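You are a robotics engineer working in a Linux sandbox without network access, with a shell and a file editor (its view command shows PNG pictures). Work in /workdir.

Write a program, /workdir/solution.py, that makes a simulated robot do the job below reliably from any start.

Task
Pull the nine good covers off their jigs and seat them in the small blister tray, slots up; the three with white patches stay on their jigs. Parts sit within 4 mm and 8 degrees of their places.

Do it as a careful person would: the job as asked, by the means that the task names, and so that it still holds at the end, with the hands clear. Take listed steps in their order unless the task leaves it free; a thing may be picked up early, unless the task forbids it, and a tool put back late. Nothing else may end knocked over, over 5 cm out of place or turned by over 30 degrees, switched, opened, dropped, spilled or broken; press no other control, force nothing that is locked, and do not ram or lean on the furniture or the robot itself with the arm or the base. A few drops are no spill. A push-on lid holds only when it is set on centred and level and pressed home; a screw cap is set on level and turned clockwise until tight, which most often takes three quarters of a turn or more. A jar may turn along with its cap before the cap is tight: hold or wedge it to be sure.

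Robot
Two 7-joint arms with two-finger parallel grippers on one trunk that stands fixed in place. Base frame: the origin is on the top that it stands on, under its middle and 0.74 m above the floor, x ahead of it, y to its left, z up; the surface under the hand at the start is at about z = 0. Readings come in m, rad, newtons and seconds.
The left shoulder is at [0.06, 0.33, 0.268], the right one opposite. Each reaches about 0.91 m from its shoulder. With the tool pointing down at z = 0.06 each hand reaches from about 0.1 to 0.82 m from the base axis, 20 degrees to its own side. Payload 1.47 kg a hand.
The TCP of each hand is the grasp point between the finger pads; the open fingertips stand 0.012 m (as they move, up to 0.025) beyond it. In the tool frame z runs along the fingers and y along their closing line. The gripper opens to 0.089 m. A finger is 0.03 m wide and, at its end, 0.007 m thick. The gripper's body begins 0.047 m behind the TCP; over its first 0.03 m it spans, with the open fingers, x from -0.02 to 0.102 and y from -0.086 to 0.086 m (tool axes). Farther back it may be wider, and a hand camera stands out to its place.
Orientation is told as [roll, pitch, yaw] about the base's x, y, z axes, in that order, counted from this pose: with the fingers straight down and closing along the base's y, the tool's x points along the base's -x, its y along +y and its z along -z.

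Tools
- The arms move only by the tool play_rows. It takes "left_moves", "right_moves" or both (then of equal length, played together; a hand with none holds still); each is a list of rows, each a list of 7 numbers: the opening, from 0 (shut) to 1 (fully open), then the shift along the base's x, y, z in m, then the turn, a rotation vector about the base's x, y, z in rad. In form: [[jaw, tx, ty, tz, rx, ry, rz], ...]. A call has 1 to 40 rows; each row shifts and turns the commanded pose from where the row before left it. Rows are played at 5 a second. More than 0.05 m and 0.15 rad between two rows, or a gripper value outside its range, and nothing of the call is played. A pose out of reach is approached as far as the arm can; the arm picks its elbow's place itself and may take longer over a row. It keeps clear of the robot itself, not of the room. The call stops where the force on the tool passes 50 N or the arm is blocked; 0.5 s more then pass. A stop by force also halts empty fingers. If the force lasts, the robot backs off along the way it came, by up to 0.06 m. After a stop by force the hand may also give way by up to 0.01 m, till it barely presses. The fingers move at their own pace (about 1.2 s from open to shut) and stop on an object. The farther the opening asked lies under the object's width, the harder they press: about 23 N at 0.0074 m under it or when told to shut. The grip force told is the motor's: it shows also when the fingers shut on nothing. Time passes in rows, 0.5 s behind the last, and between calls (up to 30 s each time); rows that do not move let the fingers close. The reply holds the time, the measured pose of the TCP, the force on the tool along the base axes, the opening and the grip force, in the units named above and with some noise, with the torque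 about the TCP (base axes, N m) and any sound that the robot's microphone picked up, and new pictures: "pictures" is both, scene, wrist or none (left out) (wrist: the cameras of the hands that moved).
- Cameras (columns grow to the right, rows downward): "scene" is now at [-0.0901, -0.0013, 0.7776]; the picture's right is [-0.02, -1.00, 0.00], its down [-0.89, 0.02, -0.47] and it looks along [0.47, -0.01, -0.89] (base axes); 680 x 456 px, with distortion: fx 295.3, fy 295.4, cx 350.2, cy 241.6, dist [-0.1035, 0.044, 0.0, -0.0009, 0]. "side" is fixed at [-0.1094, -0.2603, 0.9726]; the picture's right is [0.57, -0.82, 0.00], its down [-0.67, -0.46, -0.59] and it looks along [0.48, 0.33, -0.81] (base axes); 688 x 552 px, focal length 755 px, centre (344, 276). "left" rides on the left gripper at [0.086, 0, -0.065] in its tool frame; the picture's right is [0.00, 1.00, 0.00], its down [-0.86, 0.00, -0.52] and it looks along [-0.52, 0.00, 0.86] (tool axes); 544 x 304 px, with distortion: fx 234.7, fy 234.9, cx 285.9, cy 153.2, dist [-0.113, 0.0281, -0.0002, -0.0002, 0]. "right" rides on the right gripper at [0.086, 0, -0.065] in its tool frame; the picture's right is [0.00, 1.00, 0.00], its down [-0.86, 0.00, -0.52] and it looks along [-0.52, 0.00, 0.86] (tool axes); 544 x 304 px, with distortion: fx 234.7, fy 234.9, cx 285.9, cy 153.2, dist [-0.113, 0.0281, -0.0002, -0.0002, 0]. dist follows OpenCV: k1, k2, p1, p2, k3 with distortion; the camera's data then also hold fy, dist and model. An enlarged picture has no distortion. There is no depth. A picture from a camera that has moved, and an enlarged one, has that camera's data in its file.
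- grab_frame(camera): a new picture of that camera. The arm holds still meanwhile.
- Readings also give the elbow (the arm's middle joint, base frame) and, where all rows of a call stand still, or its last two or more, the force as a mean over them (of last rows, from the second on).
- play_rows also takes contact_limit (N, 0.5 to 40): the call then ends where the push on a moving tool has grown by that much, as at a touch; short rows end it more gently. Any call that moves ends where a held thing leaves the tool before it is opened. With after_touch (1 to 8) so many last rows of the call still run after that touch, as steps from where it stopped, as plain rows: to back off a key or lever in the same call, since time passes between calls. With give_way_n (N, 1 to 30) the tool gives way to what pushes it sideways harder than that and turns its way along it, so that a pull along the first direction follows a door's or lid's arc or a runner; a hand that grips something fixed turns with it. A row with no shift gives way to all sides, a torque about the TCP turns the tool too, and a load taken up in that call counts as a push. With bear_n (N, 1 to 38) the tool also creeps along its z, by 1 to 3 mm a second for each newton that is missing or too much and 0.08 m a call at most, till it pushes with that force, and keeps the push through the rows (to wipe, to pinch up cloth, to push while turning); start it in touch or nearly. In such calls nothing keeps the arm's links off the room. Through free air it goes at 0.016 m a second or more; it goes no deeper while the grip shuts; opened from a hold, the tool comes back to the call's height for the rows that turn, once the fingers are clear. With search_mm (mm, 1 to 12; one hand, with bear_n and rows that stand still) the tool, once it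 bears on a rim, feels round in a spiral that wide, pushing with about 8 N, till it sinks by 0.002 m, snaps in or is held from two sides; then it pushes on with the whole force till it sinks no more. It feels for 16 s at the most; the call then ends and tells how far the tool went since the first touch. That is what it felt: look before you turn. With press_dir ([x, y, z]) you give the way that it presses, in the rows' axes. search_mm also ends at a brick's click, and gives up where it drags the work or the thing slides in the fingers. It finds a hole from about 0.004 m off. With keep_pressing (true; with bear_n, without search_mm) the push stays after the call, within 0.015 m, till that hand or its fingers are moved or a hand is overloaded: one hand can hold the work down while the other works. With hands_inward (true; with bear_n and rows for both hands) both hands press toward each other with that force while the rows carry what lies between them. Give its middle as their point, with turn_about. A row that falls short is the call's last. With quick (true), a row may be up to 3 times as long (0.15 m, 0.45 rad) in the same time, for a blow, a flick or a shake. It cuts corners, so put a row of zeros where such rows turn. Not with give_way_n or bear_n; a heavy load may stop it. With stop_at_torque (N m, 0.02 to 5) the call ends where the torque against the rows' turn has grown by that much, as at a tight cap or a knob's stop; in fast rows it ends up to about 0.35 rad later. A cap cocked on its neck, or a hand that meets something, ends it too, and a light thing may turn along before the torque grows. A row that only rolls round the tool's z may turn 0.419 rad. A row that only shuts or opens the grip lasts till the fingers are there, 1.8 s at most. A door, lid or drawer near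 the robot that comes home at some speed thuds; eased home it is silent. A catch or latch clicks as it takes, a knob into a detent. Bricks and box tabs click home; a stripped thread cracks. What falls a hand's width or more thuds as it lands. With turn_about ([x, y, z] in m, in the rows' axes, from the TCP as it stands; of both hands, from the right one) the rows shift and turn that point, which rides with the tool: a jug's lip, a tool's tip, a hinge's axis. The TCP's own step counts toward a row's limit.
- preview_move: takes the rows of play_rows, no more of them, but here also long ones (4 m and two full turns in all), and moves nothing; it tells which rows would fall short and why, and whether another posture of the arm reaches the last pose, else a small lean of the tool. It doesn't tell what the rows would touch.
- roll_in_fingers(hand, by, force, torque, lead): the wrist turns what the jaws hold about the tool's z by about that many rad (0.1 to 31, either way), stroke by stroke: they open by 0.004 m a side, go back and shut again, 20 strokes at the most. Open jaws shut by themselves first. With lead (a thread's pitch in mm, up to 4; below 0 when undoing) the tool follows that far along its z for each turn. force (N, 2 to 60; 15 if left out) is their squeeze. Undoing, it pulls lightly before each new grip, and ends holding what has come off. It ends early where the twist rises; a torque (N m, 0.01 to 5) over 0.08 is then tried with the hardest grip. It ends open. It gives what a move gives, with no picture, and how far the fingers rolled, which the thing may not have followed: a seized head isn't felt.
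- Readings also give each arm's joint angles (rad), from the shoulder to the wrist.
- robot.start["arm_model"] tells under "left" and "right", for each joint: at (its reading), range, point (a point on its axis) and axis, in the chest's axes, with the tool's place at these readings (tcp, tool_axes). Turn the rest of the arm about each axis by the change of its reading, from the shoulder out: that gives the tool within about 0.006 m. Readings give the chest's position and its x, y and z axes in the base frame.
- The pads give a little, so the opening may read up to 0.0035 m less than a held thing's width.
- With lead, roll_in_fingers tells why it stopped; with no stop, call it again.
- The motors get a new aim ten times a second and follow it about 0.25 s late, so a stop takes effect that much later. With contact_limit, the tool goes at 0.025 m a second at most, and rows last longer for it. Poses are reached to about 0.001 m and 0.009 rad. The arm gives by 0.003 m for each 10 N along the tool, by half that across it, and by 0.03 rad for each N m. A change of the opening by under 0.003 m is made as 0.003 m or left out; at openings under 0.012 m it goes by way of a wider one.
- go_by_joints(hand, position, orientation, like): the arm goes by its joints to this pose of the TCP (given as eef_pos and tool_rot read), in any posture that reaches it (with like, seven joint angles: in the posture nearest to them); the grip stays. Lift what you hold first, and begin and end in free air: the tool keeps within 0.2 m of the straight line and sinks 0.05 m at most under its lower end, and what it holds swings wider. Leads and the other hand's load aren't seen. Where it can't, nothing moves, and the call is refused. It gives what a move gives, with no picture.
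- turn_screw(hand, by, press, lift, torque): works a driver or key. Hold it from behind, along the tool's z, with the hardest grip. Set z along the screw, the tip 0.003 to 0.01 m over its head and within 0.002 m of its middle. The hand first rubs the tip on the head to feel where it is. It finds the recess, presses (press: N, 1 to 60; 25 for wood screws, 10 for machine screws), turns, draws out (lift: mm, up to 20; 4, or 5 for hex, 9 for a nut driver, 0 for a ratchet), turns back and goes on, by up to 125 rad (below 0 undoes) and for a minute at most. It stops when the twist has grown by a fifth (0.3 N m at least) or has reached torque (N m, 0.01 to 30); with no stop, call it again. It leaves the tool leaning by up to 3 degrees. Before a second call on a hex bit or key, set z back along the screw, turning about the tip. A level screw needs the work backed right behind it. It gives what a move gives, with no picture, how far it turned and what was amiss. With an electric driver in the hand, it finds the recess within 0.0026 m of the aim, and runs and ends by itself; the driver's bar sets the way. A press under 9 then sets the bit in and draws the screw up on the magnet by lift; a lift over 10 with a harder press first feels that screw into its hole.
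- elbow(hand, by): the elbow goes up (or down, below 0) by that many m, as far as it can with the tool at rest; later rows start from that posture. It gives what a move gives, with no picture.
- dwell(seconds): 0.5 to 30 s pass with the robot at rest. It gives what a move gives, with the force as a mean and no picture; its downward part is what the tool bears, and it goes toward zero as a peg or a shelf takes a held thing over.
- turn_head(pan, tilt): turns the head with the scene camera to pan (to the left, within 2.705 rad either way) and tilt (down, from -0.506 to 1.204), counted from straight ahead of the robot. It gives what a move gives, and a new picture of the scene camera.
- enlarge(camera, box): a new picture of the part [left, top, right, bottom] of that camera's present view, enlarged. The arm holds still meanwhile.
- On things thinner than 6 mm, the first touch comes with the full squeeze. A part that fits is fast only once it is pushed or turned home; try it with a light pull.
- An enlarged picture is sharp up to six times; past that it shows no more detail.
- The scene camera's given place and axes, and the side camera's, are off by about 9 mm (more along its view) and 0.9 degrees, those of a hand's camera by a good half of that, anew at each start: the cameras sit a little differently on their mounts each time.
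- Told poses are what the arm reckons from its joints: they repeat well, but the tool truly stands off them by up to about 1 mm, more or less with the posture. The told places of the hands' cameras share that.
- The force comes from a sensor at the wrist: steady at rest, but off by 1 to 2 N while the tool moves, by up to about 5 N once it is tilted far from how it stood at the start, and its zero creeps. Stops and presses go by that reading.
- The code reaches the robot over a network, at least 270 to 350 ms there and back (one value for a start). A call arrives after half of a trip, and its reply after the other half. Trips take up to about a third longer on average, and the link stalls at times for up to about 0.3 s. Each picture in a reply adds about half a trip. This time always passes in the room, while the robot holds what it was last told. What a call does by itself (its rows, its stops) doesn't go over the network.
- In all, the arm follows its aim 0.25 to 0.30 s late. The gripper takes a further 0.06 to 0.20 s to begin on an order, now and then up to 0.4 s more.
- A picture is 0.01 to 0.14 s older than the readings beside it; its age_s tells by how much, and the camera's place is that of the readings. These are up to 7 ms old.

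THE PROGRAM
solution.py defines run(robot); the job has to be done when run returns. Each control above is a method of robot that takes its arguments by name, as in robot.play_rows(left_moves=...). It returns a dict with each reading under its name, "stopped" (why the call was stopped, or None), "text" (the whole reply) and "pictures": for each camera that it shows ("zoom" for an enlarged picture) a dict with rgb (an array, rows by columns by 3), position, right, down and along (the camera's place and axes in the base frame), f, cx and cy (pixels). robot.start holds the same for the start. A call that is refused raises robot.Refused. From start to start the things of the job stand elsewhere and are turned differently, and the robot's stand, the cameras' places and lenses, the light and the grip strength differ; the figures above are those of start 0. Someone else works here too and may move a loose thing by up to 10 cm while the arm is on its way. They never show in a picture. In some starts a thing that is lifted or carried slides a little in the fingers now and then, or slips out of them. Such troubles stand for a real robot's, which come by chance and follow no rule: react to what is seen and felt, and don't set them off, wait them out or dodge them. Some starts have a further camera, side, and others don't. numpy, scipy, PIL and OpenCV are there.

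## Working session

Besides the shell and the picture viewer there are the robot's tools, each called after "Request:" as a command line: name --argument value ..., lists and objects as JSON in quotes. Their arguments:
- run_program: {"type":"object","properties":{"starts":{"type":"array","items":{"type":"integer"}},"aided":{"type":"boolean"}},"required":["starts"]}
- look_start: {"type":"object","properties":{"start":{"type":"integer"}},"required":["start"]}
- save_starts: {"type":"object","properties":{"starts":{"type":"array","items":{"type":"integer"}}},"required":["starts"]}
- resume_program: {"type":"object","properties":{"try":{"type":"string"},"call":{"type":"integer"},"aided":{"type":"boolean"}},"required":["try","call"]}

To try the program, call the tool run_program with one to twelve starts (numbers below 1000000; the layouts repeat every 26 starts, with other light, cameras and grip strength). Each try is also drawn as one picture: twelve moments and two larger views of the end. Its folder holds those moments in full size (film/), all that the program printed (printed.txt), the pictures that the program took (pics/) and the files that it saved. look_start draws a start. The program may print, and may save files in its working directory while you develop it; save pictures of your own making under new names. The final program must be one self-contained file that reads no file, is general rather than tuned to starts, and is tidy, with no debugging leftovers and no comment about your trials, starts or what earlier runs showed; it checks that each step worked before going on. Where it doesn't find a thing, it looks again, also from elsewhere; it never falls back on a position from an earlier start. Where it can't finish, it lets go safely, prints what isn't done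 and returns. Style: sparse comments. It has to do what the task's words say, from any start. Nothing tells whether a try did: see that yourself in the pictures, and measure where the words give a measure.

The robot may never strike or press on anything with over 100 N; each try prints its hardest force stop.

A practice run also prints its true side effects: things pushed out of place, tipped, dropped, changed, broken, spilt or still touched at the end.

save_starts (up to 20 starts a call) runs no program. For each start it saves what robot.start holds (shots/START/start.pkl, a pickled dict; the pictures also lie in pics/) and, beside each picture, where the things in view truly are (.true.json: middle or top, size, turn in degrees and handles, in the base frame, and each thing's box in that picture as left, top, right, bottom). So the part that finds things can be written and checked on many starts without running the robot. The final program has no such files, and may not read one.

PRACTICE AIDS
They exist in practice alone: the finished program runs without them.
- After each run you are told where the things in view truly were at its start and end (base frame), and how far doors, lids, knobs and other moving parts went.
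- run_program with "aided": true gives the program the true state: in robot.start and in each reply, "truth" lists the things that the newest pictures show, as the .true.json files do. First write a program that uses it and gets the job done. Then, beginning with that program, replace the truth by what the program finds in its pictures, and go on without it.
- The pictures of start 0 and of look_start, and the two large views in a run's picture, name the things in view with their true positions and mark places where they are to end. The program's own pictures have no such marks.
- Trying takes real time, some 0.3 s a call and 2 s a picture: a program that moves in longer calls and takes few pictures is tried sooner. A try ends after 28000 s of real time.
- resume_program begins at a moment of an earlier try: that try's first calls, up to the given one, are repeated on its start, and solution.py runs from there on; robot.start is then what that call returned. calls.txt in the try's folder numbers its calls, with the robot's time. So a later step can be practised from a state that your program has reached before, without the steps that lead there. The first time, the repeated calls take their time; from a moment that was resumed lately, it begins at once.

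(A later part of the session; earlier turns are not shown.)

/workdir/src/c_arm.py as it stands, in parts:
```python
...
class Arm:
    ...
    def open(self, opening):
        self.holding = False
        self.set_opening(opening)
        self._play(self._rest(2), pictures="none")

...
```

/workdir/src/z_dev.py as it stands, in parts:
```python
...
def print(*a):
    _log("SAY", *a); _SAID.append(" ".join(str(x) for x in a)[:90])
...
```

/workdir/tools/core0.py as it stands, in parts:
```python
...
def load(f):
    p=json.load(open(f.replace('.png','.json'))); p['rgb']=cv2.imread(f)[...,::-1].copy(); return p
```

```bash
cd /workdir && cut -c1-330 runs/011_start49/log.txt; python3 - <<'E'
import pickle,re
o=pickle.load(open('/workdir/runs/011_start49/map.pkl','rb'))
for arm,yaw in sorted({k[:2] for k in o}):
    print(arm,yaw)
    ys=sorted({k[3] for k in o if k[:2]==(arm,yaw)},reverse=True)
    print('     ',' '.join('%6.3f'%y for y in ys))
    for x in sorted({k[2] for k in o},reverse=True):
        row=[]
        for y in ys:
            t=o[arm,yaw,x,y]
            if 'fall short' not in t: row.append('.')
            elif 'body' in t: row.append('body')
            elif 'joint' in t: row.append('J'+re.search(r'joint ([\d, ]+) at',t).group(1).replace(', ',''))
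            else: row.append(t[40:46])
        print('%5.2f'%x,' '.join('%6s'%r for r in row))
E
```

```text
    3.3   #1 l 12 [0.3291, 0.3996, 0.3598] [-0.002, 0.0, 0.0] F [0.0, -0.8, 0.3] op 0.0888 J [0.47, -0.78, -0.44, 2.23, -0.3, 1.64, -3.02]  
    7.0   #2 r 14 [0.3738, -0.0376, 0.3004] [-0.004, -0.002, -1.569] F [0.4, 0.2, -0.2] op 0.0888 J [1.12, -0.18, -0.34, 2.01, -0.06, 1.3, -0.77]  
    8.6   #3 go_by_joints {hand=right, position=(0.3740, -0.0380, 0.3000), orientation=(0, 0, -1.5708), like=(0.7491, -0.3000, 0, 2.1000, 0, 1.3500, -0.8217)} -> [0.3737, -0.0381, 0.2999] [0.0, 0.003, -1.571] J [0.67, -0.17, 0.07, 2.02, 0.02, 1.29, -0.83] 
    8.6 t: 8.6 left_eef_pos: [0.3293, 0.3995, 0.3603] left_tool_rot: [0.0, 0.0, 0.0] left_force: [0.0, -0.6, 0.3] left_wrist_torque: [0.09, -0.01, 0.0] left_opening: 0.0888 left_grip_force: 0.0 left_joint angles: [0.466, -0.777, -0.438, 2.227, -0.302, 1.639, -3.019] left_elbow: [-0.0829, 0.4268, 0.5099] rig
    8.6 RADIUS 0.3
   10.7   #4 r 6 [0.2318, -0.0846, 0.2051] [0.001, -0.005, -1.571] F [0.1, 0.7, -0.1] op 0.0888 J [0.76, -0.58, 0.18, 2.63, 0.11, 1.1, -0.7]  
   12.4   #5 r 5 [0.2333, -0.0834, 0.0911] [0.002, 0.0, -1.572] F [-0.3, -0.3, 0.7] op 0.0888 J [0.76, -0.34, 0.22, 2.81, 0.12, 0.66, -0.7]  STOP stopped in row 5 (right hand): the force on the tool passed its limit at 50 N (the readings are from after the stop); the commanded pose is now the measured one
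   12.4 trouble the right arm was stopped: stopped in row 5 (right hand): the force on the tool passed its limit at 50 N (the readings are from after the stop); the commanded pose is now the measured one
   15.3   #6 r 10 [0.3742, -0.0381, 0.2996] [-0.009, -0.003, -1.573] F [-0.1, 0.2, -0.2] op 0.0888 J [0.65, -0.16, 0.09, 2.01, 0.02, 1.31, -0.84]  
   16.4   #7 go_by_joints {hand=right, position=(0.3740, -0.0380, 0.3000), orientation=(0, 0, -1.5708), like=(0.7491, -0.3000, 0, 2.1000, 0, 1.3500, -0.8217)} -> [0.3743, -0.0382, 0.2999] [0.004, 0.003, -1.573] J [0.65, -0.18, 0.09, 2.02, 0.02, 1.29, -0.83] 
   16.4 t: 16.4 left_eef_pos: [0.3293, 0.3994, 0.3603] left_tool_rot: [0.0, 0.0, 0.0] left_force: [-0.3, -0.3, 0.2] left_wrist_torque: [0.05, -0.04, 0.0] left_opening: 0.0888 left_grip_force: 0.0 left_joint angles: [0.466, -0.777, -0.438, 2.227, -0.302, 1.639, -3.019] left_elbow: [-0.0829, 0.4268, 0.5099] r
   16.4 RADIUS 0.26
   18.6   #8 r 6 [0.2088, -0.1169, 0.2043] [-0.007, -0.002, -1.571] F [-0.2, 0.5, -0.1] op 0.0888 J [0.76, -0.75, 0.18, 2.73, 0.13, 1.17, -0.74]  
   20.5   #9 r 5 [0.2087, -0.1167, 0.0409] [0.0, -0.007, -1.573] F [-0.2, 0.0, -0.4] op 0.0888 J [0.75, -0.29, 0.26, 2.98, 0.16, 0.46, -0.71]  
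   22.3   #10 r 5 [0.2098, -0.1171, 0.2054] [0.005, 0.005, -1.571] F [-0.1, 0.3, -0.2] op 0.0888 J [0.76, -0.77, 0.18, 2.74, 0.13, 1.16, -0.74]  
   24.7   #11 r 7 [0.3753, -0.0376, 0.2988] [-0.002, 0.002, -1.564] F [0.0, 0.3, -0.1] op 0.0888 J [0.65, -0.17, 0.09, 2.02, 0.02, 1.29, -0.85]  
   25.7   #12 go_by_joints {hand=right, position=(0.3740, -0.0380, 0.3000), orientation=(0, 0, -1.5708), like=(0.7491, -0.3000, 0, 2.1000, 0, 1.3500, -0.8217)} -> [0.3735, -0.0374, 0.3002] [0.0, 0.002, -1.573] J [0.65, -0.17, 0.1, 2.02, 0.02, 1.29, -0.83] 
   25.7 t: 25.7 left_eef_pos: [0.3293, 0.3996, 0.3602] left_tool_rot: [0.0, 0.0, 0.0] left_force: [-0.2, -0.3, 0.1] left_wrist_torque: [0.04, -0.02, 0.0] left_opening: 0.0888 left_grip_force: 0.1 left_joint angles: [0.466, -0.777, -0.438, 2.227, -0.302, 1.639, -3.018] left_elbow: [-0.0829, 0.4268, 0.5099] r
   25.7 RADIUS 0.24
   28.1   #13 r 7 [0.1981, -0.1344, 0.2049] [0.0, 0.002, -1.571] F [0.0, 0.5, -0.3] op 0.0888 J [0.76, -0.86, 0.17, 2.78, 0.14, 1.21, -0.75]  
   30.0   #14 r 5 [0.1979, -0.1327, 0.0396] [-0.002, -0.002, -1.572] F [-0.3, -0.3, -0.3] op 0.0888 J [0.77, -0.37, 0.26, 3.05, 0.21, 0.46, -0.74]  
   31.9   #15 r 5 [0.1973, -0.1336, 0.2054] [0.001, -0.002, -1.571] F [-0.3, 0.5, -0.2] op 0.0888 J [0.76, -0.86, 0.17, 2.78, 0.14, 1.22, -0.74]  
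   34.3   #16 r 8 [0.3747, -0.0374, 0.2995] [-0.002, -0.005, -1.572] F [0.1, 0.2, -0.4] op 0.0888 J [0.64, -0.16, 0.1, 2.01, 0.01, 1.3, -0.83]  
   35.4   #17 go_by_joints {hand=right, position=(0.3740, -0.0380, 0.3000), orientation=(0, 0, -1.5708), like=(0.7491, -0.3000, 0, 2.1000, 0, 1.3500, -0.8217)} -> [0.3743, -0.0375, 0.2996] [0.002, -0.004, -1.573] J [0.64, -0.17, 0.1, 2.01, 0.01, 1.3, -0.83] 
   35.4 t: 35.4 left_eef_pos: [0.3293, 0.3997, 0.3602] left_tool_rot: [0.0, 0.0, 0.0] left_force: [-0.2, -0.2, 0.0] left_wrist_torque: [0.04, -0.03, 0.0] left_opening: 0.0888 left_grip_force: 0.0 left_joint angles: [0.466, -0.777, -0.438, 2.227, -0.302, 1.639, -3.018] left_elbow: [-0.0829, 0.4268, 0.5099] r
   35.4 RADIUS 0.22
   37.9   #18 r 7 [0.1852, -0.1504, 0.2048] [0.002, 0.002, -1.571] F [0.0, 0.1, -0.3] op 0.0888 J [0.78, -0.96, 0.16, 2.82, 0.13, 1.27, -0.74]  
   39.7   #19 r 5 [0.1867, -0.1496, 0.0405] [-0.002, -0.001, -1.571] F [-0.1, 0.0, 0.2] op 0.0888 J [0.81, -0.47, 0.23, 3.11, 0.22, 0.5, -0.75]  
   41.6   #20 r 5 [0.1861, -0.1502, 0.2049] [0.0, 0.003, -1.571] F [-0.1, 0.3, -0.8] op 0.0888 J [0.78, -0.96, 0.15, 2.82, 0.13, 1.27, -0.74]  
   44.2   #21 r 8 [0.374, -0.0376, 0.3004] [-0.003, 0.0, -1.571] F [-0.1, 0.4, -0.5] op 0.0888 J [0.66, -0.17, 0.08, 2.01, 0.02, 1.3, -0.84]  
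   45.3   #22 go_by_joints {hand=right, position=(0.3740, -0.0380, 0.3000), orientation=(0, 0, -1.5708), like=(0.7491, -0.3000, 0, 2.1000, 0, 1.3500, -0.8217)} -> [0.374, -0.0376, 0.3003] [-0.002, 0.0, -1.569] J [0.66, -0.17, 0.08, 2.01, 0.02, 1.3, -0.84] 
   45.3 t: 45.3 left_eef_pos: [0.3293, 0.3996, 0.3602] left_tool_rot: [0.0, 0.0, 0.0] left_force: [-0.2, -0.4, 0.1] left_wrist_torque: [0.04, -0.01, 0.0] left_opening: 0.0888 left_grip_force: 0.1 left_joint angles: [0.466, -0.777, -0.438, 2.227, -0.302, 1.639, -3.018] left_elbow: [-0.0829, 0.4268, 0.5099] r
   45.3 RADIUS 0.2
   47.9   #23 r 8 [0.1749, -0.1666, 0.2045] [-0.002, 0.002, -1.569] F [-0.2, 0.5, -0.4] op 0.0888 J [0.78, -1.06, 0.15, 2.86, 0.14, 1.33, -0.76]  
   50.8   #24 r 5 [0.1746, -0.1663, 0.0404] [0.002, -0.002, -1.57] F [-0.2, 0.5, 0.1] op 0.0888 J [1.78, -1.08, -1.25, 3.09, -1.23, 1.09, 0.15]  
   52.6   #25 r 5 [0.1742, -0.1668, 0.2052] [0.005, 0.003, -1.569] F [0.1, 0.5, -0.2] op 0.0888 J [1.85, -1.34, -0.63, 2.82, -0.62, 1.6, 0.09]  
   55.3   #26 r 9 [0.3748, -0.0373, 0.3] [-0.003, -0.005, -1.578] F [-0.1, 0.7, -0.4] op 0.0888 J [2.35, -0.78, -1.16, 1.96, -0.7, 1.57, -0.23]  
   58.2   #27 go_by_joints {hand=right, position=(0.3740, -0.0380, 0.3000), orientation=(0, 0, -1.5708), like=(0.7491, -0.3000, 0, 2.1000, 0, 1.3500, -0.8217)} -> [0.3739, -0.0377, 0.2998] [-0.003, 0.002, -1.569] J [0.67, -0.17, 0.07, 2.02, 0.02, 1.3, -0.84] 
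   58.2 t: 58.2 left_eef_pos: [0.3293, 0.3997, 0.3602] left_tool_rot: [0.0, 0.0, 0.0] left_force: [-0.2, -0.4, 0.0] left_wrist_torque: [0.05, -0.02, 0.0] left_opening: 0.0888 left_grip_force: 0.1 left_joint angles: [0.466, -0.777, -0.438, 2.227, -0.304, 1.639, -3.018] left_elbow: [-0.0829, 0.4268, 0.5099] r
   58.2 RADIUS 0.18
   60.7   #28 r 8 [0.1636, -0.183, 0.2045] [0.009, 0.002, -1.569] F [0.1, 0.6, 0.0] op 0.0888 J [0.79, -1.17, 0.14, 2.9, 0.12, 1.4, -0.75]  
   63.6   #29 r 5 [0.1629, -0.182, 0.0411] [-0.007, -0.007, -1.574] F [-0.2, 0.4, -0.2] op 0.0888 J [1.7, -1.27, -1.28, 3.14, -1.27, 1.27, 0.14]  
   65.5   #30 r 5 [0.1635, -0.1823, 0.2048] [0.004, 0.003, -1.573] F [0.0, 0.9, -0.2] op 0.0888 J [1.88, -1.45, -0.61, 2.84, -0.61, 1.69, 0.14]  
   68.3   #31 r 9 [0.3744, -0.0381, 0.3008] [-0.003, -0.003, -1.564] F [-0.2, 0.3, 0.2] op 0.0888 J [2.4, -0.87, -1.15, 1.95, -0.77, 1.63, -0.19]  
   71.3   #32 go_by_joints {hand=right, position=(0.3740, -0.0380, 0.3000), orientation=(0, 0, -1.5708), like=(0.7491, -0.3000, 0, 2.1000, 0, 1.3500, -0.8217)} -> [0.3735, -0.0381, 0.2998] [-0.005, -0.002, -1.571] J [0.67, -0.17, 0.07, 2.01, 0.01, 1.3, -0.83] 
   71.3 t: 71.3 left_eef_pos: [0.3293, 0.3997, 0.3602] left_tool_rot: [0.0, 0.0, 0.0] left_force: [-0.1, -0.3, 0.2] left_wrist_torque: [0.04, -0.01, 0.0] left_opening: 0.0888 left_grip_force: 0.1 left_joint angles: [0.466, -0.777, -0.438, 2.227, -0.304, 1.639, -3.018] left_elbow: [-0.0829, 0.4268, 0.5099] r
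  124.9   #33 r 12 [0.3303, -0.4203, 0.36] [0.007, 0.002, -0.197] F [-0.2, 0.4, -0.3] op 0.0888 J [0.68, -0.87, -0.58, 2.2, -0.43, 1.7, -2.73]  
  129.4   #34 l 14 [0.3744, -0.038, 0.3002] [0.004, -0.003, 1.569] F [0.2, 0.0, 0.1] op 0.0888 J [0.53, 0.02, 0.34, 1.81, -0.01, 1.32, -0.7]  
  131.2   #35 go_by_joints {hand=left, position=(0.3740, -0.0380, 0.3000), orientation=(0, 0, 1.5708), like=(-0.8644, -0.3000, 0, 2.1000, 0, 1.3500, 0.7064)} -> [0.3742, -0.0381, 0.3002] [0.004, -0.003, 1.567] J [0.53, 0.02, 0.34, 1.81, -0.01, 1.32, -0.7] 
  131.2 t: 131.2 left_eef_pos: [0.3742, -0.0381, 0.3002] left_tool_rot: [0.004, -0.003, 1.567] left_force: [0.4, -0.2, 0.0] left_wrist_torque: [0.03, 0.07, 0.0] left_opening: 0.0888 left_grip_force: 0.0 left_joint angles: [0.527, 0.021, 0.34, 1.81, -0.007, 1.316, -0.703] left_elbow: [0.0989, 0.2869, 0.56] r
left -1.57
       0.045 -0.000 -0.045 -0.090 -0.135 -0.180 -0.225 -0.270
 0.30      .      .      .      .      .      .      .      .
 0.27      .      .      .      .      .      .      .      .
 0.24      .      .      .      .      .      .      .      .
 0.21      .      .      .      .      .      .      .      .
 0.18      .      .      .      .      .      .      . w 5: t
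 0.15      .      .      .      .      .      .      . (row 4
 0.12      .      .      .      .      .      . (row 4 (row 4
 0.09   body   body    J17      .      .      . (row 4 (row 4
left 1.57
       0.270  0.225  0.180  0.135  0.090  0.045 -0.000 -0.045 -0.090 -0.135 -0.180 -0.225 -0.270
 0.30      .      .      .      .      .      .      .      .      .      .      .      .      .
 0.27      .      .      .      .      .      .      .      .      .      .      .      .      .
 0.24      .      .      .      .      .      .      .      .      .      .      .      .      .
 0.21    J24   body      .      .      .      .      .      .      .      .      .      .      .
 0.18   body    J24   body      .      .      .      .      .      .      .      .      . w 2: t
 0.15   body    J24   body      .      .      .      .      .      .      .      . w 2: t (row 1
 0.12   body   body    J24      .      .      .      .      .      .      . w 2: t (row 1 (row 1
 0.09   body   body    J24      .      .   body   body   body      .      . (row 1 (row 1 (row 1
right -1.57
       0.270  0.225  0.180  0.135  0.090  0.045 -0.000 -0.045 -0.090 -0.135 -0.180 -0.225 -0.270
 0.30      .      .      .      .      .      .      .      .      .      .      .      .      .
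 0.27      .      .      .      .      .      .      .      .      .      .      .      .      .
 0.24      .      .      .      .      .      .      .      .      .      .      .      .      .
 0.21      .      .      .      .      .      .      .      .      .      .      .      .    J24
 0.18  (row       .      .      .      .      .      .      .      .      .      .    J24   body
 0.15  (row   (row       .      .      .      .      .      .      .      .      .    J24   body
 0.12  (row   (row  ow 2:       .      .      .      .      .      .      .    J24   body   body
 0.09  (row   (row   (row  ow 2:       .   body   body   body      .      .    J24   body   body
right 1.57
       0.270  0.225  0.180  0.135  0.090  0.045 -0.000 -0.045
 0.30      .      .      .      .      .      .      .      .
 0.27      .      .      .      .      .      .      .      .
 0.24      .      .      .      .      .      .      .      .
 0.21      .      .      .      .      .      .      .      .
 0.18  (row       .      .      .     J1      .      .      .
 0.15  (row   (row       .     J1     J1      .      .      .
 0.12  (row   (row       .    J17     J1      .      .      .
 0.09  (row   (row       .    J17    J17    J17   body   body
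```

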